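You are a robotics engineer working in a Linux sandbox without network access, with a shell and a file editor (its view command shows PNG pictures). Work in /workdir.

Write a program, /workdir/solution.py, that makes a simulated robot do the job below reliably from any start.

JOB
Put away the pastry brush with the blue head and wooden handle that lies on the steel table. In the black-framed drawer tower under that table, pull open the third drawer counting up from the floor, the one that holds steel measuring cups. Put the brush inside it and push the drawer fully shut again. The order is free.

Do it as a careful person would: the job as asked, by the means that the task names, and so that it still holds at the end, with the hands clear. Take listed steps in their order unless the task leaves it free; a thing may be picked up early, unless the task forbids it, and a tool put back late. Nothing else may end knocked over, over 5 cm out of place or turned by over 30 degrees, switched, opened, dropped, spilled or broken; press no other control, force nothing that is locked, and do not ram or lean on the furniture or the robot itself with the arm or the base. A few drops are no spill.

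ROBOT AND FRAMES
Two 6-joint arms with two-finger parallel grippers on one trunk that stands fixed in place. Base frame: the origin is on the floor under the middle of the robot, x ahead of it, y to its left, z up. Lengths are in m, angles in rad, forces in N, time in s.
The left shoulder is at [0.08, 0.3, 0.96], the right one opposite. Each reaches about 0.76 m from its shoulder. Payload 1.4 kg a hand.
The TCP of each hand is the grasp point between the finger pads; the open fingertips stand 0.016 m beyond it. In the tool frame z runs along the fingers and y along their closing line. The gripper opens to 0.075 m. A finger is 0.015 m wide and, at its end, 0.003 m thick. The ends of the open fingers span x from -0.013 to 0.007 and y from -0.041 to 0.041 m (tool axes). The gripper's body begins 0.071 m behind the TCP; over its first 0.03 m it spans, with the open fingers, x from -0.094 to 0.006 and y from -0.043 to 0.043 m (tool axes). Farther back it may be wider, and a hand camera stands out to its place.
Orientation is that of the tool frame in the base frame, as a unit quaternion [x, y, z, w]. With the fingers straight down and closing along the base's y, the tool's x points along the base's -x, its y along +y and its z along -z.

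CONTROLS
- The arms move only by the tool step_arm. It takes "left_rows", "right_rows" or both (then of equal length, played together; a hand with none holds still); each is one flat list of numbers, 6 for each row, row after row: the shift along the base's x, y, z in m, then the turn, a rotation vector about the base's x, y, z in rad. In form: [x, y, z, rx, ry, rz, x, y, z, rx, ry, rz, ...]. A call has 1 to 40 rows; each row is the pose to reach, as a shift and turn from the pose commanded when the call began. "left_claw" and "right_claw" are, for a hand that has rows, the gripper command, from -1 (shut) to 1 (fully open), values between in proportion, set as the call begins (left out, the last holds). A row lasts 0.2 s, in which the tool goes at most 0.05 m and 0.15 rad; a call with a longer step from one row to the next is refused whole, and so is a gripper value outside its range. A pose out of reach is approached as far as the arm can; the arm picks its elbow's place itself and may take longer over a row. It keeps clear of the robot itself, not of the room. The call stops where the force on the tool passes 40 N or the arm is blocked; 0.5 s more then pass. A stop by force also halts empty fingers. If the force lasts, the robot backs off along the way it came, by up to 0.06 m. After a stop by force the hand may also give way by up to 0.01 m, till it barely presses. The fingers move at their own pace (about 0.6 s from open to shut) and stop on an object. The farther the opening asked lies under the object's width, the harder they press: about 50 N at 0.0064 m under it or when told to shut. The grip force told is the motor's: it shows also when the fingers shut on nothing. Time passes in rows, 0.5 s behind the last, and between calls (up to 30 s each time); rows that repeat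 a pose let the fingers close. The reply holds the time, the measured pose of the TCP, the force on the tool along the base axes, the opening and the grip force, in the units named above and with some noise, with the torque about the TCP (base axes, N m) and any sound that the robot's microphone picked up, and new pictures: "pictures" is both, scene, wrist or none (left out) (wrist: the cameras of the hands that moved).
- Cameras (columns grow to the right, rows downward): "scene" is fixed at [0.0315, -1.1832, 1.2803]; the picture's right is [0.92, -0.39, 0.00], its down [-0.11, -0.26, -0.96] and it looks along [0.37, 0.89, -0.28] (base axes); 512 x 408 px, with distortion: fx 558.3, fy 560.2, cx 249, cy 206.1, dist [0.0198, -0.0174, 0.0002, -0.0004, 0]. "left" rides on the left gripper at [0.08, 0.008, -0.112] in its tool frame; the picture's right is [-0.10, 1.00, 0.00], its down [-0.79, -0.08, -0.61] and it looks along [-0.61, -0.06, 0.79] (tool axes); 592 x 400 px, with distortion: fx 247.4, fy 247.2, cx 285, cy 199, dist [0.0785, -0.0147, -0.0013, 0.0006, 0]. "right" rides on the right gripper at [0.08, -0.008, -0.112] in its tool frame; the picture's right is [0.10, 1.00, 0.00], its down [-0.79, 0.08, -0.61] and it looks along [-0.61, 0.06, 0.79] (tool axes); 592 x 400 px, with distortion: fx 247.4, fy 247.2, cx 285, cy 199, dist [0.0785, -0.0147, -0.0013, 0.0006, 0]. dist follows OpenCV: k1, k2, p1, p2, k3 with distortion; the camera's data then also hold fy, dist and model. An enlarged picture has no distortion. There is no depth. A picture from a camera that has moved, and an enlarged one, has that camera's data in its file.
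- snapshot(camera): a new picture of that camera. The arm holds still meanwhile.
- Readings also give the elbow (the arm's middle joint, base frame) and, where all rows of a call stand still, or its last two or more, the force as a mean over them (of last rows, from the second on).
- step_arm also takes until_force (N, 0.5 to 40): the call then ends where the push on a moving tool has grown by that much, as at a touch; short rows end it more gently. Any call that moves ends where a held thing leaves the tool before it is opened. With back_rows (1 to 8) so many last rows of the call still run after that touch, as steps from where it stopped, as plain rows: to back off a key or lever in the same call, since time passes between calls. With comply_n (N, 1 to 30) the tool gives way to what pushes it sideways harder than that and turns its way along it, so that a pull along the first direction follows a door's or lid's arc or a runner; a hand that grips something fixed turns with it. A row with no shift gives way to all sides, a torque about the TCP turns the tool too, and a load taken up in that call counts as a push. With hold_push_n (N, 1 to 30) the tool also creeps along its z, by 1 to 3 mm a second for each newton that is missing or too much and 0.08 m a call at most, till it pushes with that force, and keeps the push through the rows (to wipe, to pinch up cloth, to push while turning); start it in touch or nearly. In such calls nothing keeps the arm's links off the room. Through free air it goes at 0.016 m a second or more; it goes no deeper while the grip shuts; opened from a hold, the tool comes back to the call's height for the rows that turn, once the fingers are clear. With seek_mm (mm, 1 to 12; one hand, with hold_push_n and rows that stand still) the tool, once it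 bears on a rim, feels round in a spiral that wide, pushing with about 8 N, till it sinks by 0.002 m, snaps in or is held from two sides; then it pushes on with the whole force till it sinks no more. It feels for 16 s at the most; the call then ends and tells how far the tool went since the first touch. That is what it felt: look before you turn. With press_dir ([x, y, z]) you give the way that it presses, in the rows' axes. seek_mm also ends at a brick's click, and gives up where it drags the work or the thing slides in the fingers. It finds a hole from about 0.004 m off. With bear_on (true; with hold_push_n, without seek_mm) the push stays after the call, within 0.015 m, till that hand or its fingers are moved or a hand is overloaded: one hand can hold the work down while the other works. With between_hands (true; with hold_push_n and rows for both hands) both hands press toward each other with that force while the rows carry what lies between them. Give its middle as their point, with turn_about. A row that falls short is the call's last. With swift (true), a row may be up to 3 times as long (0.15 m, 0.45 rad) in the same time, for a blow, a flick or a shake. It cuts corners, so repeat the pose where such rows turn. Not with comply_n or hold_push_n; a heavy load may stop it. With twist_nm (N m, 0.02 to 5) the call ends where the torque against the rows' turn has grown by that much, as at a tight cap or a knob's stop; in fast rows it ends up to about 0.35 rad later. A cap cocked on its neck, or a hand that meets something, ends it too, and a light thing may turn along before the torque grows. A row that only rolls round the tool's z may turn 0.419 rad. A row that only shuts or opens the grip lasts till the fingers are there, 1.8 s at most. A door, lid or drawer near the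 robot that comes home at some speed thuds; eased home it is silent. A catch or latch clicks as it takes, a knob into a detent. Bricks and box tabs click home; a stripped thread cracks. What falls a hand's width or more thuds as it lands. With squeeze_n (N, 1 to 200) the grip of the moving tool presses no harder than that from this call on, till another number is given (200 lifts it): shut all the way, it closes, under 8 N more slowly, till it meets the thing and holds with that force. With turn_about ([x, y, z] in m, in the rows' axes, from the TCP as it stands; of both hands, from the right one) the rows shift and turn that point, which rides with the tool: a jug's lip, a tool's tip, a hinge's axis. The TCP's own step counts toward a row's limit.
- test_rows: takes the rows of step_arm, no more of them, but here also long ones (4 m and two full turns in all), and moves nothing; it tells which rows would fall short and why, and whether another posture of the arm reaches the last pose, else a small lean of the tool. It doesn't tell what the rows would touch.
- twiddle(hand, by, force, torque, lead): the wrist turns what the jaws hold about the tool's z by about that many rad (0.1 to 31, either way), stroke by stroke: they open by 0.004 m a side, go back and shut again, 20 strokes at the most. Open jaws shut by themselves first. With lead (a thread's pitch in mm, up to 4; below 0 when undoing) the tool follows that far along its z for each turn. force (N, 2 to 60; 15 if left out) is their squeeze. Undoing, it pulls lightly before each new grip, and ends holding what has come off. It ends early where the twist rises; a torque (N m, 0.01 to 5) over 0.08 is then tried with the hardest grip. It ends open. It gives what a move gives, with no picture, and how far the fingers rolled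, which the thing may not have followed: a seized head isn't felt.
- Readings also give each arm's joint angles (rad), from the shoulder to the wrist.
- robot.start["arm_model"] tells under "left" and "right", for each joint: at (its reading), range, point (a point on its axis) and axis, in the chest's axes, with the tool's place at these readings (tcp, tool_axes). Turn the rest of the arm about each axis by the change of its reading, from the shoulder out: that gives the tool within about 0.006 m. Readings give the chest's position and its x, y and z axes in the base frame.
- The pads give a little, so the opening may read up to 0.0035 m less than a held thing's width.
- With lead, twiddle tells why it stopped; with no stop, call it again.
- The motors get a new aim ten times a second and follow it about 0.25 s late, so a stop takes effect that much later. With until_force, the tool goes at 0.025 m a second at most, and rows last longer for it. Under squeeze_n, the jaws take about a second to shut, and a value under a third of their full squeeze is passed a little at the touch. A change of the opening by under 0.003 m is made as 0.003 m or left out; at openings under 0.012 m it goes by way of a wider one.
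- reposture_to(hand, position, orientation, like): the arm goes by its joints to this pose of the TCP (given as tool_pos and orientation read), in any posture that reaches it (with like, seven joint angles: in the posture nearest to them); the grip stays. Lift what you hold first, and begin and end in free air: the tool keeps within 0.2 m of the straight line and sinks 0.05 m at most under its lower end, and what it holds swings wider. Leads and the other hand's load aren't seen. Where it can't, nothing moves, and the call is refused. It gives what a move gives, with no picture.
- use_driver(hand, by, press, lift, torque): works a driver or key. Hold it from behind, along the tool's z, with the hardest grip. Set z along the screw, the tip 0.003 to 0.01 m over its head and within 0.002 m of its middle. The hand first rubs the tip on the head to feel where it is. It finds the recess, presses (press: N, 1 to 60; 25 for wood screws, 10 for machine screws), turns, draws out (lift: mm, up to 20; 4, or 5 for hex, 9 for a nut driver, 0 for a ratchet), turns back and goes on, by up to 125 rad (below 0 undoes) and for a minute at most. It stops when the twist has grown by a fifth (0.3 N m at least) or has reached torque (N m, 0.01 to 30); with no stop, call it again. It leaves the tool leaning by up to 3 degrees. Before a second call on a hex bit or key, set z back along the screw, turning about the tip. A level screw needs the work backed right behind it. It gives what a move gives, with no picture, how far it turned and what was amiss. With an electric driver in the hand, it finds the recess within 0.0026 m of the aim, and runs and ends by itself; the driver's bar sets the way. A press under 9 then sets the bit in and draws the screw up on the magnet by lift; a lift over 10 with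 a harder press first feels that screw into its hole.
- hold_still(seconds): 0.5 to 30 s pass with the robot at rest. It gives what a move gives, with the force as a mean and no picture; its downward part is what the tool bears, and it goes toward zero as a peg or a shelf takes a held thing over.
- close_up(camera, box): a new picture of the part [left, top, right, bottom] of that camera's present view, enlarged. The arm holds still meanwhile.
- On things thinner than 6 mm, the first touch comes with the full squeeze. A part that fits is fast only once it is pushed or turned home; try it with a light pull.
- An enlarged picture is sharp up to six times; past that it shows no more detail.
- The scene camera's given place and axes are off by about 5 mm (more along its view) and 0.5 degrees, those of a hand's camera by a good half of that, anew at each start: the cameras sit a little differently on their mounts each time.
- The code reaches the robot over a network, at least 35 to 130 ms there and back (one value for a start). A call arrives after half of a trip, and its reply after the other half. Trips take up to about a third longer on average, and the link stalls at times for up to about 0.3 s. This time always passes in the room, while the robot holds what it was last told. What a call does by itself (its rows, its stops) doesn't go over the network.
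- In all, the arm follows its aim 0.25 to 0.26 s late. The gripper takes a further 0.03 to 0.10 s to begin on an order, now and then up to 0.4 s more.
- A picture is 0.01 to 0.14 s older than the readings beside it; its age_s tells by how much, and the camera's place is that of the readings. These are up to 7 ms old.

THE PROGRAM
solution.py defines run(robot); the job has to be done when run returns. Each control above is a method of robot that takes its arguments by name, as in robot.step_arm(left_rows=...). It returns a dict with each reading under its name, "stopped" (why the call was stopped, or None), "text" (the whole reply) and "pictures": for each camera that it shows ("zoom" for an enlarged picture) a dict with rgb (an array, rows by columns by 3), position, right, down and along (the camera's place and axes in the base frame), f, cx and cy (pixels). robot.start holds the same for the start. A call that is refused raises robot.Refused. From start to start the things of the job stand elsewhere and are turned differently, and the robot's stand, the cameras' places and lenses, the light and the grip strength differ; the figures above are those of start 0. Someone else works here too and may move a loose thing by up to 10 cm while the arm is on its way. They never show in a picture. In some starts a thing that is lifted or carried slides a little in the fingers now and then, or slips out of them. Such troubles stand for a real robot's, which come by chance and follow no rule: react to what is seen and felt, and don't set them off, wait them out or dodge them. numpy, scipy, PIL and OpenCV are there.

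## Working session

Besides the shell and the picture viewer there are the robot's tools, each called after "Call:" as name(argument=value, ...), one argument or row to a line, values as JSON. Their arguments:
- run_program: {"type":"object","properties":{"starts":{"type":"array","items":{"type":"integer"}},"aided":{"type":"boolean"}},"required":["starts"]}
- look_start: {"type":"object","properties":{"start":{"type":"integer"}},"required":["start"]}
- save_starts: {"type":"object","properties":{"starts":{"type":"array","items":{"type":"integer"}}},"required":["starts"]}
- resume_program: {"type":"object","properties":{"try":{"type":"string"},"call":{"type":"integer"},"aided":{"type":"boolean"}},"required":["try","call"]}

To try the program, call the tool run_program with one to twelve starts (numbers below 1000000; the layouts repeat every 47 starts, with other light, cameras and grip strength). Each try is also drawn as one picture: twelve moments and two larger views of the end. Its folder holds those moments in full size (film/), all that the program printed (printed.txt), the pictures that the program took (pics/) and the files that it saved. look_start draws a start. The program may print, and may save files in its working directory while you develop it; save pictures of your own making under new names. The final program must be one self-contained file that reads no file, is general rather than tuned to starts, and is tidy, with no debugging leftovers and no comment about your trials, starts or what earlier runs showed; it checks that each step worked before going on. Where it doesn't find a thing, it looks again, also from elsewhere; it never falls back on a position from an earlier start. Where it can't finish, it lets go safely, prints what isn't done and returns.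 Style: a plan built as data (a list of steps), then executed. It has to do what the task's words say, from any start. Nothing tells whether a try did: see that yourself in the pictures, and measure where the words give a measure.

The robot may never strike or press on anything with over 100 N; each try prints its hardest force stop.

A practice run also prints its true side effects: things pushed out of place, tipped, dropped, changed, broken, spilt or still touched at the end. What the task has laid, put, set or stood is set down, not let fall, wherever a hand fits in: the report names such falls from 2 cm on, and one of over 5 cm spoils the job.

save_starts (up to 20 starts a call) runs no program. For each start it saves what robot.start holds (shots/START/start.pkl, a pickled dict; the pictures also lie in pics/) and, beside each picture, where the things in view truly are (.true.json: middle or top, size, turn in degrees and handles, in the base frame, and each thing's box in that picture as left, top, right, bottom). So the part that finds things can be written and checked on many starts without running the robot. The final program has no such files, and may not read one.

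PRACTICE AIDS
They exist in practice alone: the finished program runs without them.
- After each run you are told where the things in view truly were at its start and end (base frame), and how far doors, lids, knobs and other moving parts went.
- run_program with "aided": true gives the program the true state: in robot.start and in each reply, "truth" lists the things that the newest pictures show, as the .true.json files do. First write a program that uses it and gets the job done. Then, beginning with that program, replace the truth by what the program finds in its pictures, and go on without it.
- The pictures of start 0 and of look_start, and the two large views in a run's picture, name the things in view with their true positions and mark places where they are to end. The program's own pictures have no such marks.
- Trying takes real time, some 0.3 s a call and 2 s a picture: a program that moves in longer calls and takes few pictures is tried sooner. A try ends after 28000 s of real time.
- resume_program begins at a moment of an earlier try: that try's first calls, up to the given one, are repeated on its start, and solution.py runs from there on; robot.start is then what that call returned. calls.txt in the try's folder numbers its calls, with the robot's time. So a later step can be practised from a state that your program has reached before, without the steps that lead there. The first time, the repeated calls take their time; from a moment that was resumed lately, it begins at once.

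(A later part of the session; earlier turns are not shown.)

```bash
cd /workdir; cat src/d_brush.py src/e_cups.py src/f_arm.py src/i_grips.py
```

```text
# ---------------------------------------------------------------- the brush
# Its own frame lies under its middle, x toward the head.

BRUSH_END, FERRULE, HEAD_HALF, BRUSH_HEIGHT = 0.103, 0.044, 0.018, 0.011
HANDLE_PROFILE = ([-0.095, -0.04, -0.01, 0.015, FERRULE], [0.0087, 0.0083, 0.0087, 0.010, 0.0125])

BrushFit = namedtuple("BrushFit", "tool count share")


def brush_half_width(x):
    return np.where(x > FERRULE, HEAD_HALF, np.interp(x, *HANDLE_PROFILE))


def brush_balls():
    x = np.linspace(-0.095, 0.088, 13)
    return np.c_[x, 0 * x, 0 * x + BRUSH_HEIGHT / 2, brush_half_width(x + 0.01)]


def brush_outline(eye):
    """The brush's silhouette from the eye; outward is where the picture turns from warm to blue."""
    rows = []   # x, y, direction out of the brush, half height, edge radius, 1 for wood and -1 for blue
    for side in (1, -1):
        rows += [(x, side * brush_half_width(x), 0, side, 0.0045, 0.003, 1) for x in np.linspace(-0.092, 0.036, 17)]
        rows += [(x, side * 0.0172, 0, side, 0.005, 0.0015, -1) for x in np.linspace(0.05, 0.096, 8)]
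    rows += [(-0.0943 - 0.0087 * np.cos(a), 0.0087 * np.sin(a), -np.cos(a), np.sin(a), 0.0045, 0.003, 1)
             for a in np.linspace(-1.1, 1.1, 9)]
    x, y, out_x, out_y, half, radius, colour = np.array(rows, float).T
    middle, out = np.c_[x, y, 0 * x + BRUSH_HEIGHT / 2], np.c_[out_x, out_y, 0 * x]
    along = np.cross(EZ, out)
    normal = unit(np.cross(along, middle - eye))
    normal *= np.sign(np.sum(normal * out, 1))[:, None]
    points = middle + np.outer((half - radius) * np.sign(normal[:, 2]), EZ) + radius[:, None] * (normal - out)
    on_top = np.array([(FERRULE, y, 0.0103, 1) for y in np.linspace(-0.008, 0.008, 9)]
                      + [(BRUSH_END, y, 0.0098, -1) for y in np.linspace(-0.012, 0.012, 4)])
    return (np.vstack([points, on_top[:, :3]]), np.vstack([along, np.tile(EY, (len(on_top), 1))]),
            np.vstack([normal * colour[:, None], np.outer(on_top[:, 3], EX)]))


def brush_match(view, tool, poses):
    """For each pose, how much warmer the handle and how much bluer the head look than what is around them.

    A part that is out of view counts as faintly seen.
    """
    def tint(x, y):
        pixels = view.project(poses.place(np.c_[x, y, 0 * x + 0.008]), tool)
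        shown = view.shows(pixels)
        total = np.sum(np.clip(view.sample(view.tint, pixels), -0.5, 0.5) * shown, -1)
        return total / np.maximum(shown.sum(-1), len(x) / 3), shown.mean(-1)

    score = 1
    for stations, half, end, colour in ((np.linspace(-0.096, 0.035, 12), 0.003, -0.112, 1),
                                        (np.linspace(0.052, 0.094, 6), 0.009, 0.115, -1)):
        inside, seen = tint(*grid(stations, [-half, half]))
        around, _ = tint(*np.hstack([grid(stations, [-0.025 - half, 0.025 + half]), grid([end], [-half, 0, half])]))
        score = score * np.maximum(colour * (inside - around * (seen > 0)) + 0.1 * np.maximum(1 - 3 * seen, 0), 0)
    return np.sqrt(score)


def fit_outline(view, guesses, spread, moved):
    """The best fit of the brush's outline to the picture's colour edges, from several guesses.

    moved(guess, x) gives the tool's pose in the brush's frame; so does the fit.
    """
    fits = []
    for guess in guesses:
        outline = brush_outline((moved(guess, np.zeros(6)) @ view.mount).p)
        x, expected, found = track(view, view.warmth, lambda x: (moved(guess, x), outline, True),
                                   np.zeros(6), spread, (14, 10, 7, 5, 3, 2), 7)
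        fits.append(BrushFit(moved(guess, x), found.sum(), found.sum() / max(expected.sum(), 1)))
    return max(fits, key=lambda fit: fit.count * fit.share ** 4)


def fit_brush(view, tool, guess, spread):
    """The lying brush's pose refined on the picture, the number of points that fit and their share."""
    fit = fit_outline(view, [guess @ Pose(along * EX) for along in (0, -0.02, 0.02)], spread,
                      lambda pose, x: pose.nudged(x).inverse() @ tool)
    return tool @ fit.tool.inverse(), fit.count, fit.share


def search_brush(view, tool, level, area, last=None):
    """The pose of the brush lying at this level within an area (low and high corner), or None.

    Each blue patch is tried as its head, and so are the poses near its last one.
    """
    blue = cv2.morphologyEx(((view.tint < -0.17) & view.free).astype(np.uint8), cv2.MORPH_OPEN, np.ones((3, 3)))
    _, _, sizes, middles = cv2.connectedComponentsWithStats(blue)
    patches = view.on_level(np.nan_to_num(middles), tool, level + 0.008)[:, :2]
    heads = [patches[k] for k in np.argsort(-sizes[:, cv2.CC_STAT_AREA])
             if k and np.all((patches[k] > area[0] - 0.1) & (patches[k] < area[1] + 0.1))]
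    dx, dy, yaw = grid(np.linspace(-0.018, 0.018, 7), np.linspace(-0.018, 0.018, 7), np.radians(np.arange(0, 360, 4)))
    groups = [flat_pose(x + dx, y + dy, level, yaw) @ Pose(-0.073 * EX) for x, y in heads[:6]]
    if last is not None:
        near = np.linspace(-0.03, 0.03, 13)
        groups.append(flat_pose(*last.p[:2], level, last.yaw) @ flat_pose(*grid(near, near, [0], 8 * near)))
    guesses = []
    for poses in groups:
        scores = brush_match(view, tool, poses) * np.all((poses.p[:, :2] > area[0]) & (poses.p[:, :2] < area[1]), 1)
        guesses.append((scores.max(), poses[np.argmax(scores)]))
    for score, guess in sorted(guesses, key=lambda guess: -guess[0]):
        if score > 0.15:
            pose, count, share = fit_brush(view, tool, guess, [0.02, 0.02, 0.005, 0.012, 0.012, 0.2])
            if share > 0.55 and count * share > 13:
                return pose
    return None

# ---------------------------------------------------------------- the measuring cups

CUP_RADIUS, CUP_FOOT, CUP_TOP = 0.038, 0.034, 0.571
CUP_HANDLE, CUP_HANDLE_HALF = np.linspace(0.05, 0.116, 6), 0.008


def find_cups(view, tool, slide):
    """The cups that stand dark on the open drawer's floor, and their handles, as circles (x, y, radius)."""
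    def brightness(places, height):
        pixels = view.project(np.stack([places.real, places.imag, 0 * places.real + height], -1), tool)
        return np.where(view.shows(pixels), view.sample(view.grey, pixels), np.nan)

    def darkness(radius):
        ring = middles[:, None] + radius * np.exp(1j * np.linspace(0, 2 * np.pi, 16, endpoint=False))
        shade = 1 - np.maximum(brightness(ring, DRAWER_FLOOR), brightness(ring, CUP_TOP)) / white
        return np.clip(shade / 0.25 - 0.2, 0, 1)

    x, y = grid(np.arange(0.044, slide, 0.002) - slide, np.arange(-0.108, 0.109, 0.002))
    middles = x + 1j * y
    white = np.percentile(np.nan_to_num(brightness(middles, DRAWER_FLOOR)), 80) + 1
    scores = np.nansum(darkness(CUP_RADIUS - 0.006) - darkness(CUP_RADIUS + 0.004), 1) / 16
    scores[np.nansum(darkness(CUP_RADIUS / 2), 1) < 10] = 0
    ways = np.exp(1j * np.radians(np.arange(0, 360, 3)))[:, None]
    cups = []
    while scores.max() > 0.55:
        cup = np.mean(middles[(scores > scores.max() - 0.03) & (np.abs(middles - middles[np.argmax(scores)]) < 0.01)])
        scores[np.abs(middles - cup) < 1.9 * CUP_RADIUS] = 0
        left, on, right = (brightness(cup + ways * (CUP_HANDLE + 2j * k * CUP_HANDLE_HALF), CUP_TOP) for k in (1, 0, -1))
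        handle = cup + ways[np.argmax(np.nansum(np.fmin(left, right) - on, 1))] * CUP_HANDLE
        cups.append([(cup.real, cup.imag, CUP_RADIUS)] + [(p.real, p.imag, CUP_HANDLE_HALF) for p in handle])
    return cups


def cup_distance(balls, circles):
    """The least gap between any ball and the cups."""
    beside = np.linalg.norm(balls[..., None, :2] - circles[:, :2], axis=-1) - circles[:, 2]
    beside, above = beside.min(-1), balls[..., 2] - CUP_TOP
    distance = np.hypot(np.maximum(beside, 0), np.maximum(above, 0)) + np.minimum(np.maximum(beside, above), 0)
    return (distance - balls[..., 3]).min(-1)

# ---------------------------------------------------------------- the arms and what they could hit

UPPER_ARM, FOREARM, FOREARM_RISE, WRIST_LINK = 0.264, 0.245, 0.06, 0.0739
SHOULDER_OUT = 0.02                            # from the upright first joint to the shoulder
WRIST_TO_TCP = np.array([0.044, 0, 0.1663])    # tool axes
MOVING_JOINTS = [0, 1, 3, 4, 5, 6]
LINK_BALLS = ([[0, 0, z, 0.04] for z in (0.14, 0.18, 0.22, 0.264)],
              [[-0.03, 0, 0.02, 0.045]] + [[-0.06, 0, z, 0.038] for z in np.linspace(0.04, 0.245, 7)],
              [[0, 0, 0.04, 0.036], [-0.058, 0, 0.07, 0.042]])
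WRIST_BALL = 12
TRUNK = np.array([[[-0.3, -0.47, 0.795], [0.16, 0.47, 0.87]],     # the robot's bench and its mast
                  [[-0.3, -0.07, 0.0], [0.08, 0.07, 2.0]]])


class Chain:
    """One arm's kinematics in the base frame.

    Joint angles q run along the last axis: swing, shoulder, elbow, wrist pitch, wrist
    yaw and roll, counted as for the right arm.
    """

    def __init__(self, start, hand):
        model = start["arm_model"][hand]
        self.signs = np.array([-SIDE[hand], 1, 1, 1, -SIDE[hand], -SIDE[hand]])
        self.base = np.r_[model["point"][0][:2], model["point"][1][2]] + start["chest position"]
        self.low, self.high = np.sort(self.counted(np.array(model["range"]).T), 0)

    def counted(self, readings):
        return (np.asarray(readings)[..., MOVING_JOINTS] - [0, 0, 0, 0, np.pi / 2, 0]) * self.signs

    def frames(self, q):
        """The poses of the upper arm, the forearm, the wrist link and the tool."""
        swing, shoulder, elbow, pitch, yaw, roll = np.moveaxis(q, -1, 0)
        upper = Pose(self.base, euler("Z", swing)) @ Pose(SHOULDER_OUT * EX, euler("Y", shoulder))
        fore = upper @ Pose(UPPER_ARM * EZ, euler("Y", elbow))
        link = fore @ Pose([-FOREARM_RISE, 0, FOREARM], euler("Y", pitch))
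        return upper, fore, link, link @ Pose(WRIST_LINK * EZ, euler("XZ", yaw, roll)) @ Pose(WRIST_TO_TCP)

    def tool(self, q):
        return self.frames(q)[-1]

    def joints(self, tool):
        """The joint angles for tool poses; the elbow comes out straight where they are out of reach."""
        x, z = tool.R[..., 0], tool.R[..., 2]
        wrist = tool.p - tool.R @ WRIST_TO_TCP - self.base
        swing = np.arctan2(wrist[..., 1], wrist[..., 0])
        out = np.stack([np.cos(swing), np.sin(swing), 0 * swing], -1)
        lean = np.arctan2(np.sum(z * out, -1), z[..., 2]) % (2 * np.pi)
        r = np.hypot(wrist[..., 0], wrist[..., 1]) - SHOULDER_OUT - WRIST_LINK * np.sin(lean)
        h = wrist[..., 2] - WRIST_LINK * np.cos(lean)
        a, b = UPPER_ARM, np.hypot(FOREARM, FOREARM_RISE)
        bend = np.arccos(np.clip((r * r + h * h - a * a - b * b) / (2 * a * b), -1, 1))
        shoulder = np.arctan2(r, h) - np.arctan2(b * np.sin(bend), a + b * np.cos(bend))
        elbow = bend + np.arctan2(FOREARM_RISE, FOREARM)
        belly = np.cos(lean)[..., None] * out - np.sin(lean)[..., None] * EZ
        return np.stack([swing, shoulder, elbow, lean - shoulder - elbow,
                         np.arcsin(np.clip(np.sum(z * np.cross(out, EZ), -1), -1, 1)),
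                         np.arctan2(np.sum(x * np.cross(z, belly), -1), np.sum(x * belly, -1))], -1)

    def slack(self, q):
        """How far the joints are from their limits, and the arm from being stretched."""
        bend = np.maximum(q[..., 2] - np.arctan2(FOREARM_RISE, FOREARM), 0)
        return np.minimum(np.minimum(q - self.low, self.high - q).min(-1), 0.16 * bend ** 2 - 0.003)

    def balls(self, q, at_tool):
        """Balls (x, y, z, radius) that cover the arm up to the wrist, and then these ones that ride on the tool."""
        parts = zip(self.frames(q), (*LINK_BALLS, at_tool))
        return np.concatenate([carried(frame, np.array(balls)) for frame, balls in parts], -2)


def carried(pose, balls):
    centres = pose.place(balls[..., :3])
    return np.concatenate([centres, np.broadcast_to(balls[..., 3:], centres.shape[:-1] + (1,))], -1)


def finger_balls(opening):
    """Points along the edges of both fingers, as balls without radius, in tool axes."""
    edges = [(1, 5), (3, 6), (3, 8), (0, 4), (2, 6), (6, 8), (5, 8), (9, 10)]
    points = np.vstack([np.linspace(f[a], f[b], 8) for f in (finger(1, opening), finger(-1, opening))
                        for a, b in edges])
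    return np.c_[points, np.zeros(len(points))]


def palm_balls():
    """Balls that cover the gripper's rail, motor and camera, in tool axes."""
    rail = [[x, y, -0.079, 0.008] for x in np.linspace(-0.086, -0.002, 5) for y in (-0.035, 0, 0.035)]
    motor = [[-0.044, 0, z, 0.031] for z in (-0.105, -0.135, -0.165)] + [[-0.08, 0, -0.098, 0.018]]
    camera = [[0.088, 0, -0.119, 0.021]] + [[x, 0, -0.125, 0.009] for x in (0, 0.02, 0.04, 0.06)]
    return np.array(rail + motor + camera)


def box_distance(balls, boxes):
    """The least gap, up to 0.06 m, between any ball and any box (low corner, high corner); below 0 they overlap."""
    gaps = np.full(balls.shape[:-2], 0.06)
    *centres, radii = np.moveaxis(balls, -1, 0).copy()
    for low, high in boxes:
        beyond = np.array([np.maximum(a - c, c - b) for a, b, c in zip(low, high, centres)])
        farthest = beyond.max(0)
        if np.any(farthest - radii < gaps[..., None]):
            distance = np.sqrt(np.sum(np.maximum(beyond, 0) ** 2, 0)) + np.minimum(farthest, 0)
            gaps = np.minimum(gaps, (distance - radii).min(-1))
    return gaps


def table_boxes():
    return np.array([[[TABLE_FRONT, TABLE_RIGHT, TABLE_UNDER], [1.5, TABLE_LEFT, TABLE_TOP]]])


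def room_boxes():
    """The neighbouring table, the tables' legs, and the trays with the mug."""
    return np.array([[[-0.11, -1.5, TABLE_UNDER], [1.5, -0.335, 0.925]],
                     [[-0.125, -1.5, 0], [1.5, -0.265, TABLE_UNDER]],
                     [[-0.125, 0.38, 0], [-0.06, 0.43, TABLE_UNDER]],
                     [[-0.115, 0.115, TABLE_TOP], [1.5, TABLE_LEFT, 0.93]],
                     [[0, 0.135, TABLE_TOP], [1.5, TABLE_LEFT, 1.0]]])


def bar_box(k, slide=0.0):
    z, x = BAR_HEIGHTS[k], -slide
    return [[x - BAR_OUT - BAR_RADIUS, -BAR_HALF, z - BAR_RADIUS], [x, BAR_HALF, z + BAR_RADIUS]]


def tower_boxes():
    """The tower and its bars, without the third drawer; what lies above that drawer comes first."""
    return np.array([[[-FRAME_PROUD, -0.178, FRONT_SPANS[THIRD][1]], [0.4, 0.178, TABLE_UNDER]], bar_box(3), bar_box(4),
                     [[-FRAME_PROUD, -0.178, 0], [0.4, 0.178, DRAWER_FLOOR]], bar_box(0), bar_box(1),
                     [[-FRAME_PROUD, -0.178, 0], [0.4, -FRONT_HALF, TABLE_UNDER]],
                     [[-FRAME_PROUD, FRONT_HALF, 0], [0.4, 0.178, TABLE_UNDER]]])


def fixed_boxes():
    return np.vstack([table_boxes(), room_boxes(), tower_boxes()])


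def drawer_block(slide):
    return np.array([[[-slide, -FRONT_HALF, FRONT_SPANS[THIRD][0]], [0.4, FRONT_HALF, DRAWER_RIM]]])


def drawer_walls(slide):
    inner = FRONT_HALF - DRAWER_WALL
    return np.array([[[-slide, -FRONT_HALF, 0.51], [DRAWER_WALL - slide, FRONT_HALF, DRAWER_RIM]],
                     [[-slide, -FRONT_HALF, 0.51], [0.4, -inner, DRAWER_RIM]],
                     [[-slide, inner, 0.51], [0.4, FRONT_HALF, DRAWER_RIM]], bar_box(THIRD, slide)])



# ---------------------------------------------------------------- grips, and where each can lay the brush down

PINCH_POINT = np.array([0.002, 0, 0.011])      # tool axes
RELEASE_GAP = 0.01                             # how much wider than the brush the fingers open in the drawer
CUP_GRACE = 0.004                              # the loose cups give way to a graze
DESCENT = np.linspace(0, 0.12, 7)


def tips_at(points, axes, opening):
    """Tool poses with the pads' ends over these points and the lowest fingertip level with them."""
    x, y, z = np.moveaxis(axes[..., 2, :], -1, 0)
    reach = axes @ PINCH_POINT
    reach[..., 2] = np.minimum(0.007 * x, -0.008 * x) - np.abs(y) * (opening / 2 + 0.003) + 0.016 * z
    return Pose(points - reach, axes)


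class Pinches:
    """Ways to pinch the lying brush near one end, the fingers pointing down and toward the other end.

    skew turns the hand about the upright and tilt about the brush's length; tools are in the brush's frame.
    """

    def __init__(self, stations, pitches, skews=(0,), tilts=(0,)):
        self.station, self.pitch, self.skew, self.tilt = grid(stations, *map(np.radians, (pitches, skews, tilts)))
        self.width = 2 * brush_half_width(self.station + 0.005)
        spare = np.where(self.tilt == 0, 0.024, 0.016)
        self.opening = self.width / np.cos(self.skew) + 0.015 * np.abs(np.tan(self.skew)) + spare
        axes = euler("ZXY", self.skew + np.pi * (self.station > 0), self.tilt, np.pi / 2 + self.pitch)
        self.tools = tips_at(np.outer(self.station, EX), axes, self.opening)


CARRYING = Pinches([-0.075, -0.05, 0.055, 0.078], range(45, 61, 5))
SHIFTING = Pinches([-0.09, -0.08, -0.06, -0.03, 0.053, 0.07, 0.083, 0.093], [26, 30, 34, 38, 41, 44, 47, 50, 55, 62],
                   range(-36, 37, 9), [-16, -8, 0, 8, 16])


def reach_gap(arm, tools):
    """How clear the arm and the palm stay at these poses; below 0 where they are out of reach."""
    q = arm.posture(tools)
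    gaps = 0.4 * arm.slack(q)
    gaps[gaps > 0] = arm.body_gap(q[gaps > 0], arm.rig.obstacles())
    return gaps


def drawer_gap(rig, balls):
    """How clear these balls stay of the cups, the drawer's walls and the tower above it."""
    boxes = np.vstack([drawer_walls(rig.slide), tower_boxes()[:2]])
    return np.minimum(cup_distance(balls, rig.cups) + CUP_GRACE, box_distance(balls, boxes))


def drawer_spots(rig):
    """Rows (x, y, yaw) where the brush would lie on the drawer's floor clear of the walls and the cups."""
    x, yaw, y = np.meshgrid(np.arange(0.034, 0.18, 0.012) - rig.slide, np.radians(np.arange(0, 360, 7.5)),
                            np.arange(-0.05, 0.051, 0.005), indexing="ij")
    gaps = drawer_gap(rig, carried(flat_pose(x, y, DRAWER_FLOOR, yaw), brush_balls()))
    return np.stack([x, y, yaw], -1)[(gaps > 0.008) & (gaps >= gaps.max(-1, keepdims=True) - 0.001)]


def best_placing(arm, grip, width, rounds):
    """Search the drawer for where this grip best lays the brush down.

    Gives the room to spare, the tool's pose and the way up from there (for each metre of height).
    """
    rig = arm.rig
    furniture = np.vstack([fixed_boxes(), drawer_walls(rig.slide)])
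    brush, fingers = carried(grip.inverse(), brush_balls()), finger_balls(width + RELEASE_GAP)
    balls = np.vstack([brush, fingers, PALM])

    def judge(rows):
        """Rows are x, y, yaw, dip and roll of the brush, and the slant of its way down."""
        tools = Pose(rows[:, :3] * [1, 1, 0], euler("ZYX", *rows[:, 2:5].T)) @ grip
        undersides = tools.place(brush[:, :3])[..., 2] - BRUSH_HEIGHT / 2
        lowest = np.minimum(undersides.min(1), tools.place(fingers[:, :3])[..., 2].min(1))
        tools = tools.shifted(np.outer(DRAWER_FLOOR - lowest, EZ))
        ups = EZ - rows[:, 5:] * unit(tools.R[..., 2] * [1, 1, 0])
        gaps = np.minimum(0.2 * arm.slack(arm.posture(tools)), 0.015)
        for height in DESCENT:
            live = gaps > -0.008
            at = tools[live].shifted(height * ups[live])
            gaps[live] = np.minimum.reduce([gaps[live], drawer_gap(rig, carried(at, balls)),
                                            arm.body_gap(arm.posture(at), furniture) - 0.002])
        fall = undersides.mean(1) - lowest
        return gaps - 0.15 * fall - np.maximum(fall - 0.012, 0) - np.abs(rows[:, 4:]) @ [0.006, 0.003], tools, ups

    def scattered(rows, count, spread):
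        changes = rig.chance.normal(size=(count * len(rows), 6)) * [0.007, 0.006, 0.08, 0.06, 0.15, 0.1]
        return np.repeat(rows, count, 0) + spread * changes

    rows = np.c_[rig.spots, np.zeros((len(rig.spots), 2)), np.full(len(rig.spots), 0.15)]
    rows = np.vstack([rows, scattered(rows, rounds // 4, np.array([0.3, 0.3, 0.3, 1.3, 1.3, 1]))])
    scores = judge(rows)[0]
    for spread in np.geomspace(1, 0.2, rounds):
        order = np.argsort(-scores)
        lengthwise = np.abs(np.cos(rows[order, 2])) > 0.7
        kept = np.r_[order[lengthwise][:5], order[~lengthwise][:3]]
        tried = scattered(rows[kept], 8, spread)
        rows, scores = np.vstack([rows[kept], tried]), np.r_[scores[kept], judge(tried)[0]]
    return [found[0] for found in judge(rows[[np.argmax(scores)]])]
```

```bash
cd /workdir; cat src/j_fetch.py src/k_place.py src/l_plan.py; cat tools/build.sh tools/ed.py tools/rec.py
```

```text
# ---------------------------------------------------------------- getting hold of the brush

TABLE_AREA = np.array([[TABLE_FRONT - 0.05, TABLE_RIGHT - 0.1], [0.45, 0.3]])
TIP_RISE = 0.002          # the fingertips meet the table this far above the fitted brush's underside
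LOOK_RISE = 0.085


def sight_brush(arm):
    """Look for the brush on the table from where the hand is. Gives whether it was seen."""
    pose = search_brush(arm.look(), arm.tool(), TABLE_TOP, TABLE_AREA, arm.rig.brush)
    note(arm, 'brush', pose)  #dbg
    if pose is not None:
        arm.rig.brush = pose
    return pose is not None


def find_brush(rig):
    """Look over the table from one place after another till the brush is seen."""
    x, y = grid(np.linspace(-0.12, 0.24, 8), np.linspace(-0.31, 0.04, 8))
    points = np.c_[x, y, 0 * x + TABLE_TOP]
    for arm in rig.nearest_first(points):
        for _ in arm.survey(points, [0.35, 0.42, 0.5], 4, lambda p, eye: unit(eye - p)[:, 2] < 0.35, 0.6):
            if sight_brush(arm):
                return
    raise Trouble("the brush is not to be seen on the table")


def leave_brush(arm):
    """Let go, rise and look where the brush lies now."""
    if arm.grip is not None:
        arm.grip = None
        arm.set_jaws(arm.opening + 0.02)
    low = arm.tool()
    arm.slide_to(arm.raised(low, 0.025), 0.008)
    arm.slide_to(arm.raised(low, LOOK_RISE), 0.015)
    if not sight_brush(arm):
        find_brush(arm.rig)


def hover(arm, grip, opening):
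    """Bring the fingers close over their place at the brush. Gives whether the brush still lies as planned."""
    rig, planned = arm.rig, arm.rig.brush
    rig.call_on(arm)
    arm.set_jaws(opening)
    arm.travel(arm.posture(arm.raised(planned @ grip, LOOK_RISE)))
    if not sight_brush(arm):
        find_brush(rig)
        return False
    change = planned.step_to(rig.brush)
    reachable = reach_gap(arm, (rig.brush @ grip).shifted([TIP_RISE * EZ]))[0] > 0
    if np.linalg.norm(change[:2]) > 0.03 or abs(change[5]) > 0.2 or not reachable:
        return False
    arm.settle(arm.raised(rig.brush @ grip, 0.032))
    pose, count, share = fit_brush(arm.look(), arm.tool(), rig.brush, [0.006, 0.006, 0.004, 0.012, 0.012, 0.05])
    note(arm, 'close', pose, count=count, share=share)  #dbg
    print('  close', count, round(share, 2), brush_match(arm.view, arm.tool(), rig.brush), rig.brush.step_to(pose) * np.repeat([1000, 57.3], 3))  #dbg
    if count > 14 and share > 0.5:
        rig.brush = pose
    elif brush_match(arm.view, arm.tool(), rig.brush) < 0.05:
        leave_brush(arm)
        return False
    return True


def touch_down(arm, tool):
    """Lower the fingertips till they just rest. Gives how far above the table they came to lie."""
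    tool = tool.shifted(TIP_RISE * EZ)
    arm.settle(arm.raised(tool, 0.016))
    arm.slide_to(tool.shifted(-0.004 * EZ))
    print('  touch', arm.tool().step_to(tool) * np.repeat([1000, 57.3], 3), arm.force, 'elbow', arm.q[2])  #dbg
    return arm.tool().p[2] - tool.p[2]


def pinch(arm, pinches, k):
    """Pinch the brush where it lies. Gives whether the fingers hold it."""
    grip, opening = pinches.tools[k], pinches.opening[k]
    print(f' pinch {arm.hand} station {pinches.station[k]} pitch/skew/tilt', np.degrees([pinches.pitch[k], pinches.skew[k], pinches.tilt[k]]))  #dbg
    if not hover(arm, grip, opening):
        return False
    if touch_down(arm, arm.rig.brush @ grip) < 0.007:
        arm.set_jaws(0)
        print('  closed', arm.opening, pinches.width[k])  #dbg
        if 0.6 * pinches.width[k] < arm.opening < opening - 0.008:
            squared = Pose(pinches.station[k] * EX)
            squared = squared @ Pose(np.zeros(3), euler("Z", -pinches.skew[k])) @ squared.inverse()
            arm.grip = squared @ arm.rig.brush.inverse() @ arm.tool()
            arm.rig.taken_at = arm.tool()
            return True
        arm.set_jaws(opening)
    leave_brush(arm)
    return False


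def carrying_merit(arm, brushes):
    """For each pose of the brush and each carrying grip, how well it can be both taken and laid down."""
    room = arm.rig.room[arm.hand]
    good = np.flatnonzero(room >= max(r.max() for r in arm.rig.room.values()) - 0.005)
    merits = np.full((len(brushes.p), len(room)), -1.0)
    if len(good):
        gaps = reach_gap(arm, brushes[:, None] @ CARRYING.tools[good])
        merits[:, good] = np.where(gaps > 0.008, room[good] + 0.3 * np.minimum(gaps, 0.03) + 0.02, gaps - 0.008)
    return merits


def shift_brush(arm, head_first):
    """Move the pinched brush low over the table to its edge, where a carrying grip can take it."""
    rig, start = arm.rig, arm.tool()
    x, y, heading = grid([TABLE_FRONT - 0.012, TABLE_FRONT + 0.015], np.arange(-0.26, 0.07, 0.03),
                         np.radians(np.arange(-50, 61, 10)))
    near_ends = flat_pose(x, y, rig.brush.p[2], heading)
    goals = near_ends @ Pose(0.09 * EX, euler("Z", np.pi * head_first))
    tools = goals @ arm.grip
    tools = tools.shifted(np.outer(start.p[2] - tools.p[:, 2], EZ))
    merits = np.max([carrying_merit(a, goals).max(1) + 0.003 * (a is arm) for a in rig.arms], 0)
    merits -= 0.02 * np.linalg.norm(tools.p - start.p, axis=1)
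    merits[goals.p[:, 0] < TABLE_FRONT + 0.045] = -np.inf
    least = min(0.01, arm.body_gap(arm.q, rig.obstacles()) - 0.004)
    for k in np.argsort(-merits)[:np.isfinite(merits).sum()]:
        way = pose_line(start, tools[k])
        if (reach_gap(arm, way).min() > least
                and box_distance(carried(way[3:], arm.hand_balls()), room_boxes()).min() > 0.012):
            print('  shift to', goals[k].p, np.degrees(goals[k].yaw), merits[k])  #dbg
            arm.glide(arm.raised(start, 0.01))
            arm.glide(arm.raised(tools[k], 0.01), 0.012)
            arm.glide(tools[k])
            break
    leave_brush(arm)


def plan_shift(rig):
    """The best pinch for moving the brush on the table: its merit, the arm and its number."""
    gaps = np.array([reach_gap(arm, rig.brush @ SHIFTING.tools) for arm in rig.arms])
    merits = (1 + 10 * np.minimum(gaps, 0.02) - 0.8 * np.abs(SHIFTING.skew) - 1.5 * np.abs(SHIFTING.tilt)
              - 12 * np.maximum(np.abs(SHIFTING.station) - 0.08, 0))
    merits[gaps < 0.004] = -np.inf
    i, k = np.unravel_index(np.argmax(merits), merits.shape)
    return merits[i, k], rig.arms[i], k


def plan_rake(arm):
    """How best to draw the brush nearer with shut fingers: hooked behind it or, where that is too far, on top of it.

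    Gives the merit, the arm, the tool's pose in the brush's frame and the pull.
    """
    brush = arm.rig.brush
    on_top, station, swerve, pitch, roll = grid(
        [0, 1], [-0.078, -0.06, -0.03, 0, 0.03, 0.06, 0.078], np.radians(range(-30, 31, 10)),
        np.radians(np.r_[20:32:2, 32:60:3]), np.radians(range(-90, 91, 15)))
    met = brush.place(np.outer(station, EX))
    away = met - arm.base()
    heading = np.arctan2(away[:, 1], away[:, 0]) + swerve
    way = np.c_[np.cos(heading), np.sin(heading), 0 * heading]
    across = np.abs(np.sin(heading - brush.yaw))
    beyond = (brush_half_width(station) + 0.012 - 0.006 * across) / np.maximum(across, 0.3) + 0.004
    tips = met + np.where(on_top[:, None], 0.008 * EZ, beyond[:, None] * way)
    tools = tips_at(tips, euler("ZYZ", heading, np.pi / 2 + pitch, roll), 0)
    slope = pitch - 0.31 * np.abs(np.sin(roll))
    follows = 1 / (1 + (across * station / 0.07) ** 2)   # how far the brush's middle comes along
    margins = [(met[:, 0] - 0.025 - TABLE_FRONT, way[:, 0]), (brush.p[0] - 0.05 - TABLE_FRONT, way[:, 0] * follows),
               (met[:, 1] - 0.04 - TABLE_RIGHT, way[:, 1]), (brush.p[1] - 0.04 - TABLE_RIGHT, way[:, 1] * follows),
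               (0.06 - met[:, 1], -way[:, 1])]
    pull = np.minimum(np.min([margin / np.maximum(speed, 0.05) for margin, speed in margins], 0), 0.09)
    gaps = reach_gap(arm, tools)
    merit = (np.where(on_top, -0.1, np.minimum(slope, 0.5) * across) + 1.2 * np.abs(station) + 2 * pull
             + np.interp(gaps, [0.003, 0.008, 0.02], [-0.06, 0.02, 0.06]) + 0.7 - np.linalg.norm(away, axis=1))
    merit[(gaps < 0.003) | (pull < 0.03) | (on_top == 0) & ((across < 0.5) | (slope < 0.17))] = -np.inf
    best = np.argmax(merit)
    print(f' rake? {arm.hand} merit {merit[best]:.2f} top {on_top[best]} station {station[best]} pull {pull[best]:.3f} gap {gaps[best]:.3f} across {across[best]:.2f} swerve/pitch/roll', np.degrees([swerve[best], pitch[best], roll[best]]))  #dbg
    return merit[best], arm, brush.inverse() @ tools[best], -pull[best] * way[best]


def rake_brush(arm, grip, pull):
    if hover(arm, grip, 0.002):
        tool = arm.rig.brush @ grip
        height = touch_down(arm, tool)
        tool = tool.shifted((TIP_RISE + max(height - 0.008, -0.002)) * EZ)
        arm.play(arm.posture(pose_line(tool, tool.shifted(pull)))[1:], 0.008)
        print('  raked', arm.tool().step_to(tool.shifted(pull)) * 1000, arm.force)  #dbg
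        leave_brush(arm)


def bring_nearer(rig, failures):
    """Shift or rake the brush toward the table's edge. Gives whether that could be begun as planned."""
    shift_merit, arm, k = plan_shift(rig)
    rake_merit, *rake = max(map(plan_rake, rig.arms), key=lambda plan: plan[0])
    print(' shift merit', shift_merit)  #dbg
    if max(shift_merit, rake_merit) == -np.inf:
        raise Trouble("the brush lies out of reach")
    if rake_merit > shift_merit - 0.15 * failures:
        rake_brush(*rake)
    elif pinch(arm, SHIFTING, k):
        shift_brush(arm, SHIFTING.station[k] > 0)
    else:
        return False
    return True


def put_back(rig):
    """If a hand still holds the brush, lay it down on the table where it was taken."""
    for arm in rig.arms:
        if arm.grip is not None:
            if arm.tool().p[2] > rig.taken_at.p[2] + 0.02 or arm.tool().p[2] < TABLE_UNDER:
                arm.travel(arm.posture(arm.raised(rig.taken_at, 0.06)))
                arm.slide_to(rig.taken_at)
            leave_brush(arm)


def pick_up_brush(rig):
    """Take the brush with a grip that can lay it down in the drawer, bringing it nearer first where needed."""
    put_back(rig)
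    find_brush(rig)
    failures = 0
    for _ in range(14):
        print('brush', rig.brush.p, np.degrees(rig.brush.yaw), truthb(rig))  #dbg
        merits = np.array([carrying_merit(arm, rig.brush[None])[0] for arm in rig.arms])
        i, k = np.unravel_index(np.argmax(merits), merits.shape)
        try:
            if merits[i, k] <= 0:
                failures = 0 if bring_nearer(rig, failures) else failures + 1
            elif pinch(rig.arms[i], CARRYING, k):
                rig.arms[i].glide(rig.arms[i].raised(rig.taken_at, 0.06), 0.008)
                return
        except Slip as slip:
            print("The brush slipped out of the fingers; looking for it again.")
            slip.arm.set_jaws(0.04)
            leave_brush(slip.arm)
    raise Trouble("the fingers got no good hold of the brush")


# ---------------------------------------------------------------- laying it in the drawer

def inspect_drawer(rig):
    """See that the drawer is open and holds the cups, and work out how much room each grip has beside them."""
    for view, tool in look_into_drawer(rig):
        if rig.slide < OPEN_ENOUGH:
            raise Trouble(f"the drawer is only {rig.slide:.2f} m out")
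        cups = find_cups(view, tool, rig.slide)
        if len(cups) < 2:
            continue
        rig.cups = np.vstack(cups)
        print('cups', (rig.cups + [rig.slide, 0, 0])[::7].ravel())  #dbg
        rig.spots = drawer_spots(rig)
        if len(rig.spots):
            for arm in rig.arms:
                rig.room[arm.hand] = np.array([best_placing(arm, CARRYING.tools[k], width, 6)[0]
                                               for k, width in enumerate(CARRYING.width)])
            print({h: np.round(r * 1000).astype(int).tolist() for h, r in rig.room.items()})  #dbg
            return
    raise Trouble("no measuring cups with room beside them are to be seen")


def brush_slid(arm):
    """Fit how the brush sits between the fingers in the last picture. Gives whether that has clearly changed."""
    pivots, shifts = np.radians([0, 9, -9, 18, -18, 28, -28, 40, -40]), (0, 0.015, -0.015)
    guesses = [Pose(arm.grip.p + shift * EX, euler("Y", pivot) @ arm.grip.R) for pivot, shift in product(pivots, shifts)]
    fit = fit_outline(arm.view, guesses, [0.006, 0.002, 0.002, 0.02, 0.06, 0.02], Pose.nudged)
    ends = np.outer([-BRUSH_END, BRUSH_END], EX)
    moved = (arm.grip @ fit.tool.inverse()).place(ends) - ends
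    slid = fit.count > 9 and fit.share > 0.75 and np.any(np.abs(moved) > [0.011, 0.005, 0.006])
    print('  grip', fit.count, round(fit.share, 2), slid, arm.grip.step_to(fit.tool) * np.repeat([1000, 57.3], 3), arm.opening, truthb(arm.rig))  #dbg
    if slid:
        arm.grip = fit.tool
    note(arm, 'held', arm.tool() @ arm.grip.inverse(), count=fit.count, share=fit.share)  #dbg
    return slid


def lay_brush(rig):
    arm = next(arm for arm in rig.arms if arm.grip is not None)
    arm.look()
    brush_slid(arm)
    for _ in range(4):
        room, tool, up = best_placing(arm, arm.grip, arm.opening, 24)
        print('place', round(room, 4), (tool @ arm.grip.inverse()).p + [rig.slide, 0, 0], Rotation.from_matrix((tool @ arm.grip.inverse()).R).as_euler('ZYX', True), up)  #dbg
        if room < 0:
            raise Trouble("there is no room for the hand as it holds the brush")
        arm.travel(arm.posture(tool.shifted(DESCENT[-1] * up)))
        tower = sight_tower(arm, cups=rig.cups)
        if not brush_slid(arm) and tower is not None:
            break
    tool = tool if tower is None else tower @ tool
    arm.settle(tool.shifted(DESCENT[-1] * up))
    try:
        arm.glide(tool.shifted(0.07 * up), 0.008)
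        arm.settle(tool.shifted(0.06 * up))
        arm.glide(tool.shifted(-0.002 * up))
        print('  down', arm.tool().step_to(tool) * np.repeat([1000, 57.3], 3), arm.force, arm.opening)  #dbg
        arm.look(); note(arm, 'down', arm.tool() @ arm.grip.inverse(), plan=(tool.p, tool.R)); print('   ', truthb(rig))  #dbg
        if arm.tool().p[2] > tool.p[2] + 0.015:
            raise Trouble("the hand came to rest above the drawer's floor")
        arm.grip = None
        arm.set_jaws(arm.opening + RELEASE_GAP)
    finally:
        arm.slide_to(tool.shifted((DESCENT[-1] + 0.01) * up), 0.012)


def check_brush(rig):
    """See that the brush lies in the drawer, low enough for it to shut."""
    if all(arm.grip is None for arm in rig.arms):
        for view, tool in look_into_drawer(rig):
            area = np.array([[-rig.slide, -FRONT_HALF], [0.05, FRONT_HALF]])
            for level in (DRAWER_FLOOR, (DRAWER_FLOOR + CUP_TOP) / 2, CUP_TOP):
                pose = search_brush(view, tool, level, area)
                if pose is not None:
                    print('  inside', level, pose.p + [rig.slide, 0, 0], np.degrees(pose.yaw), truthb(rig))  #dbg
                    rig.stowed = True
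                    return
    raise Trouble("the brush is not to be seen in the drawer")


# ---------------------------------------------------------------- the job

def clear_hands(rig):
    rig.call_on(None)


Step = namedtuple("Step", "name action after_trouble")

PLAN = [
    Step("find the drawer tower", find_tower, find_tower),
    Step("pull the third drawer open", open_drawer, open_drawer),
    Step("find room beside the measuring cups", inspect_drawer, open_drawer),
    Step("pick up the brush", pick_up_brush, check_brush),
    Step("lay the brush in the drawer", lay_brush, check_brush),
    Step("see that the brush lies inside", check_brush, inspect_drawer),
    Step("push the drawer shut", shut_drawer, shut_drawer),
    Step("take the hands away", clear_hands, clear_hands),
]
MOST_TROUBLES = 8


def attempt(rig, name, action):
    """Carry out one step. Gives whether it worked."""
    print('==', name, len(rig.robot.log))  #dbg
    try:
        action(rig)
    except (Trouble, rig.robot.Refused) as trouble:
        print(f"Could not {name}: {trouble}.")
        return False
    return True


def give_up(rig):
    """Leave things safe, and tell what is not done."""
    attempt(rig, "put the brush back on the table", put_back)
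    if rig.slide > SHUT_ENOUGH:
        attempt(rig, "push the drawer shut", shut_drawer)
    hands_clear = attempt(rig, "take the hands away", clear_hands)
    for done, lack in ((rig.stowed, "the brush is not in the drawer"),
                       (rig.slide <= SHUT_ENOUGH, "the drawer is not shut"), (hands_clear, "the hands are not clear")):
        if not done:
            print(f"Not done: {lack}.")


def run(robot):
    rig = Rig(robot)
    actions = [step.action for step in PLAN]
    at, troubles = 0, 0
    while at < len(PLAN):
        step = PLAN[at]
        if attempt(rig, step.name, step.action):
            at += 1
            continue
        troubles += 1
        if troubles == MOST_TROUBLES:
            return give_up(rig)
        at = actions.index(step.after_trouble)
    print("The brush is in the third drawer, and the drawer is shut.")
#!/bin/bash
# usage: build.sh [experiment file]; "final" leaves the recorder and the debug lines out
cd /workdir
if [ "$1" = final ]; then cat src/*.py | grep -v '#dbg' > solution.py; else cat src/*.py $1 tools/rec.py > solution.py; fi
python -m py_compile solution.py && wc -l solution.py
def sub(p,a,b,cnt=1):
    p='/workdir/src/'+p; s=open(p).read(); assert s.count(a)>=1,(p,a); open(p,'w').write(s.replace(a,b,cnt))
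def between(p,a,b,new):
    p='/workdir/src/'+p; s=open(p).read(); i=s.index(a); j=s.index(b,i) if b else len(s); open(p,'w').write(s[:i]+new+s[j:])


# ---- practice recorder (not part of the final program)
import pickle as _pickle
class _Recorder:
    def __init__(s, robot):
        s._r = robot; s.start = robot.start; s.Refused = robot.Refused; s.log = [('start', {}, robot.start)]; s.notes = []
    def __getattr__(s, name):
        f = getattr(s._r, name)
        def call(**k):
            o = f(**k); s.log.append((name, k, o)); return o
        return call
def note(arm, tag, pose, **k):
    r = arm.rig.robot; t = arm.tool()
    r.notes.append(dict(i=len(r.log) - 1, tag=tag, hand=arm.hand, tool=(t.p, t.R), tower=(arm.rig.tower.p, arm.rig.tower.R), off=arm.offsets.copy(), slide=arm.rig.slide, pose=None if pose is None else (pose.p, pose.R), **k))
def truthb(rig):
    b = [t for o in rig.robot.log for t in o[2].get('truth', []) if t['name'] == 'pastry brush' and not (abs(t['centre'][2] - 0.656) < 0.0011 and t['tilt'] == 0)]
    if not b: return ''
    b = b[-1]; return 'true', (rig.tower.inverse() @ Pose(b['centre'])).p, round(b['yaw'] - np.degrees(rig.tower.yaw)), b['tilt']
def trued(rig):
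    return [t['now'] for t in rig.robot.log[-1][2].get('truth', []) if t['name'] == 'third tower drawer']
_run = run
def run(robot):
    np.set_printoptions(precision=4, suppress=True, linewidth=170)
    r = _Recorder(robot)
    try: _run(r)
    finally:
        _pickle.dump(r.log, open('log.pkl', 'wb')); _pickle.dump(r.notes, open('notes.pkl', 'wb'))
```

```bash
cd /workdir; ls runs | tail -12; grep -n -A45 "== push the drawer shut" runs/019_start98/printed.txt | cut -c1-200
```

```text
015_start81
016_start119
017_start119
018_start119
019_start166
019_start58
019_start59
019_start68
019_start69
019_start73
019_start78
019_start98
47:== push the drawer shut 80
48-stroke left [0.    0.115 0.59 ] 1 0.0 [20. 50.] 0.034
49-  feel [61.0953  1.3889  5.9942  0.1127 -3.8601  0.8826] [-4.6012 -0.2806  4.6   ]  [0.0311]
50-  feel [57.7087  1.4138  6.5118 -0.0102 -3.415   0.7889] [-3.9029 -0.6835  4.7   ]  [0.0278]
51-  feel [56.424   0.3994  7.6864  0.0835 -3.2742  0.659 ] [-4.4991  0.219   5.    ]  [0.0266]
52-  feel [54.0605  0.5383  7.414   0.0234 -3.4541  0.7218] [-4.3     0.0182  5.7   ]  [0.0242]
53-  feel [52.5102 -0.1654  9.8623  0.0591 -3.1605  0.5457] [-5.4991  0.2232  5.3   ]  [0.0229]
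54-  feel [49.2607  0.0888  9.9752 -0.0613 -3.2702  0.5594] [-5.4021 -0.4772  5.9   ]  [0.0197]
55-  feel [47.0096  0.001  10.4373 -0.0625 -3.0482  0.5613] [-3.6991  0.2156  5.4   ]  [0.0174]
56-  feel [44.032  -1.6707 13.0013 -0.2057 -3.3776  0.5711] [-0.7042 -0.997  -0.7   ]  [0.015]
57-  feel [42.3588 -1.7541 13.7742 -0.271  -3.224   0.5242] [-4.6957  1.0199  4.    ]  [0.013]
58-  feel [40.723  -1.7536 14.3316 -0.1532 -2.9751  0.5098] [-9.3881  2.8397  9.9   ]  [0.0113]
59-  feel [37.805  -1.9238 14.3285 -0.1613 -2.9743  0.5091] [-8.8999  0.0376  7.8   ]  [0.0088]
60-  feel [35.5325 -1.8747 14.554  -0.3465 -3.1523  0.4739] [-5.097   0.7215  5.3   ]  [0.0065]
61-  feel [33.5535 -2.1585 14.7297 -0.3632 -3.0393  0.3612] [-5.4978  0.5232  4.9   ]  [0.0048]
62-  feel [31.7302 -1.9416 15.0795 -0.4198 -2.7474  0.3145] [-5.6987  0.3241  4.5   ]  [0.003]
63-  feel [29.7563 -1.8043 14.911  -0.4274 -2.9688  0.3119] [-6.1059 -1.3742  5.6   ]  [0.0012]
64-  feel [28.4669 -1.9001 15.5004 -0.4166 -2.8592  0.4261] [-7.0961  0.93    6.5   ]  [-0.0]
65-  feel [28.3478 -1.9973 16.8043 -0.4178 -2.8591  0.426 ] [-7.7008 -0.1675  6.5   ]  [-0.0]
66-  sight left 1 75 0.95 0.0004 [-10.9449   9.779   -2.2406   0.5295  -0.0862  -0.0562]
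67-== take the hands away 104
68-The brush is in the third drawer, and the drawer is shut.
```

```bash
cd /workdir; for s in 166 68 69 73 78 58 59; do echo $s; grep -A45 "== push the drawer shut" runs/019_start$s/printed.txt | grep -E "stroke|feel|sight" | tail -7 | cut -c1-170; done
```

```text
166
  feel [51.5447 -2.5823 -3.3676 -0.004   2.3888 -0.1152] [ -9.0773 -10.856   12.3   ]  [0.0103]
  feel [47.8661 -2.637  -3.7297 -0.0949  2.4096 -0.1628] [-6.9082 -5.2609  5.8   ]  [0.0067]
  feel [43.4782 -2.8475 -3.581  -0.0926  2.4072 -0.1621] [-4.788  -4.9694  4.7   ]  [0.0022]
  feel [41.     -2.9587 -3.2489 -0.1784  2.4915 -0.2581] [ -9.8554 -10.7884   9.7   ]  [-0.0]
  feel [40.7442 -3.0713 -2.9459 -0.7653  3.0452  0.076 ] [-14.7918 -14.0614  12.6   ]  [-0.0]
  feel [40.7785 -3.3147 -3.3439 -1.4788  3.7825  0.4369] [-6.1382 -3.3485  0.2   ]  [-0.0]
  sight right 1 120 0.98 0.0013 [-0.2041 -2.0111 -0.5445 -0.2404 -0.1716 -0.2115]
68
  feel [42.8516 -0.9685  8.0018 -0.2753 -3.1376  0.601 ] [-5.2033  0.7785  5.7   ]  [0.0058]
  feel [41.0604 -1.1973  8.6121 -0.2573 -3.0201  0.7167] [-4.2004  0.0827  5.2   ]  [0.0043]
  feel [38.9408 -1.0368  9.2423 -0.1486 -2.907   0.698 ] [-4.4979 -0.5186  5.    ]  [0.0024]
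  feel [37.1423 -1.364   9.8583 -0.193  -2.8133  0.7692] [-4.7008  0.1806  4.5   ]  [0.0005]
  feel [36.3326 -1.3769 10.4719 -0.1988 -2.7198  0.7701] [-11.0069   1.6546   9.9   ]  [-0.0]
  feel [36.4622 -2.068  11.8589 -0.2398 -2.7627  0.837 ] [-8.7041  0.9641  8.3   ]  [-0.0]
  sight left 1 75 0.9 0.0016 [-4.7155 -4.3986 -3.1258  0.5245 -0.6727  0.6586]
69
  feel [45.252  -2.6392 10.1859 -0.8462 -3.7065 -0.0243] [-5.1898  0.864   4.8   ]  [0.0086]
  feel [42.9789 -2.5242 10.3032 -0.7981 -3.7526 -0.0932] [-4.8984  0.1603  5.9   ]  [0.0062]
  feel [40.7254 -3.5016 11.9211 -0.8799 -3.7073 -0.2489] [-5.6922  0.6701  5.8   ]  [0.0039]
  feel [38.0428 -3.5667 12.2099 -0.7287 -3.7681  0.1308] [-6.2983  0.1776  5.4   ]  [0.0013]
  feel [36.569  -4.5489 13.2011 -0.7929 -3.6503 -0.2038] [-7.5896  0.8935  6.6   ]  [-0.0]
  feel [36.7645 -4.4636 14.3972 -1.3567 -3.5401 -0.087 ] [-8.1932  0.6009  6.6   ]  [-0.0]
  sight left 1 145 0.83 0.0013 [-0.0877 -5.0119  0.0022  0.147   0.1897  0.3089]
73
  feel [43.6371  0.9598  5.5059  0.0098 -2.9783 -0.5683] [-4.1944  0.4552  5.1   ]  [0.0073]
  feel [40.9124  1.1281  5.3548  0.0501 -2.8027 -0.6337] [-5.5943  0.4736  5.4   ]  [0.0047]
  feel [37.9015  1.1038  5.7062  0.002  -2.7569 -0.5684] [-3.9997  0.0526  4.6   ]  [0.0018]
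  feel [35.9902  1.2887  6.2323  0.1746 -2.4475 -0.5395] [-7.998   0.2052  8.    ]  [-0.0]
  feel [35.8749  1.381   6.3368  0.103  -2.2904 -0.5868] [-12.6068  -0.4343  10.5   ]  [-0.0]
  feel [36.0458  2.5689  7.426   0.0373 -1.5311 -0.5165] [-13.4238  -1.7237   9.7   ]  [-0.0]
  sight right 1 69 0.92 0.0018 [-3.3329  2.032   0.3383 -0.2245 -0.89   -0.9847]
78
  feel [48.061  -0.5195  7.3615  0.1754 -3.3282  0.2197] [-3.0006  0.0791  4.4   ]  [0.0092]
  feel [43.61   -0.0512  7.427   0.1051 -3.032   0.1786] [-5.0124  1.7651  5.6   ]  [0.0049]
  feel [40.2736  0.0319  7.8734 -0.1252 -2.6658  0.2246] [-3.5034  0.4756  4.2   ]  [0.0015]
  feel [38.5577 -0.2808  8.2952 -0.0153 -2.5528  0.2074] [-7.711   1.5463  7.2   ]  [-0.0]
  feel [38.2842 -0.3882  8.6771  0.1742 -2.0349  0.358 ] [-13.5262   3.7058  11.    ]  [-0.0]
  feel [38.3121 -0.4924  8.759   0.3226 -1.7884  0.5695] [-12.9101   1.41    10.2   ]  [-0.0]
  sight left 1 76 0.92 0.0016 [-7.3196 -3.908  -2.5646  0.3297 -1.0659  0.8322]
58
  feel [45.1963 -4.6448  8.0461 -0.9496 -4.3607 -0.4718] [-4.2182  1.3442  3.9   ]  [0.0102]
  feel [42.2882 -4.4376  8.9884 -1.177  -4.3646 -0.4335] [-4.3116  0.8429  4.7   ]  [0.0071]
  feel [39.1015 -4.3361  9.3278 -1.4049 -4.1464 -0.4021] [-4.6102  0.7389  6.1   ]  [0.0041]
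  feel [35.9883 -4.4337  9.4694 -1.4542 -4.19   -0.335 ] [-4.4036  0.2416  5.4   ]  [0.0009]
  feel [34.8853 -4.1373  9.8882 -1.407  -4.1472 -0.4025] [-6.9193  1.4084  6.5   ]  [-0.0]
  feel [34.6975 -4.2303 12.0926 -1.6346 -4.015  -0.3678] [-8.7165  1.1845  7.7   ]  [-0.0]
  sight left 1 144 0.83 0.0011 [ 0.4151 -5.3501  0.8276  0.0521  0.1763  0.5423]
59
  feel [47.2209 -3.5116 12.8058 -1.1725 -6.0155 -0.3352] [-4.0092 -0.9627  5.1   ]  [0.0072]
  feel [44.8663 -3.4577 13.1086 -1.168  -5.7932 -0.3338] [-4.1064 -0.6617  4.9   ]  [0.0049]
  feel [42.0747 -3.7615 13.5363 -1.095  -5.7976 -0.1113] [-3.5952  0.5336  4.6   ]  [0.0019]
  feel [40.2597 -3.8123 13.4154 -1.0186 -5.7303 -0.0689] [-3.0092 -0.972   3.5   ]  [0.0002]
  feel [39.8992 -4.5794 14.9268 -1.0097 -5.8704 -0.0706] [-5.0063 -0.6533  5.3   ]  [-0.0]
  feel [40.0512 -4.5673 17.6417 -1.2032 -5.6197  0.1002] [-4.9988  0.1466  5.6   ]  [-0.0]
  sight left 1 152 0.83 0.0016 [-0.1256  0.9305 -0.8052  0.0718  0.1699  0.137 ]
```

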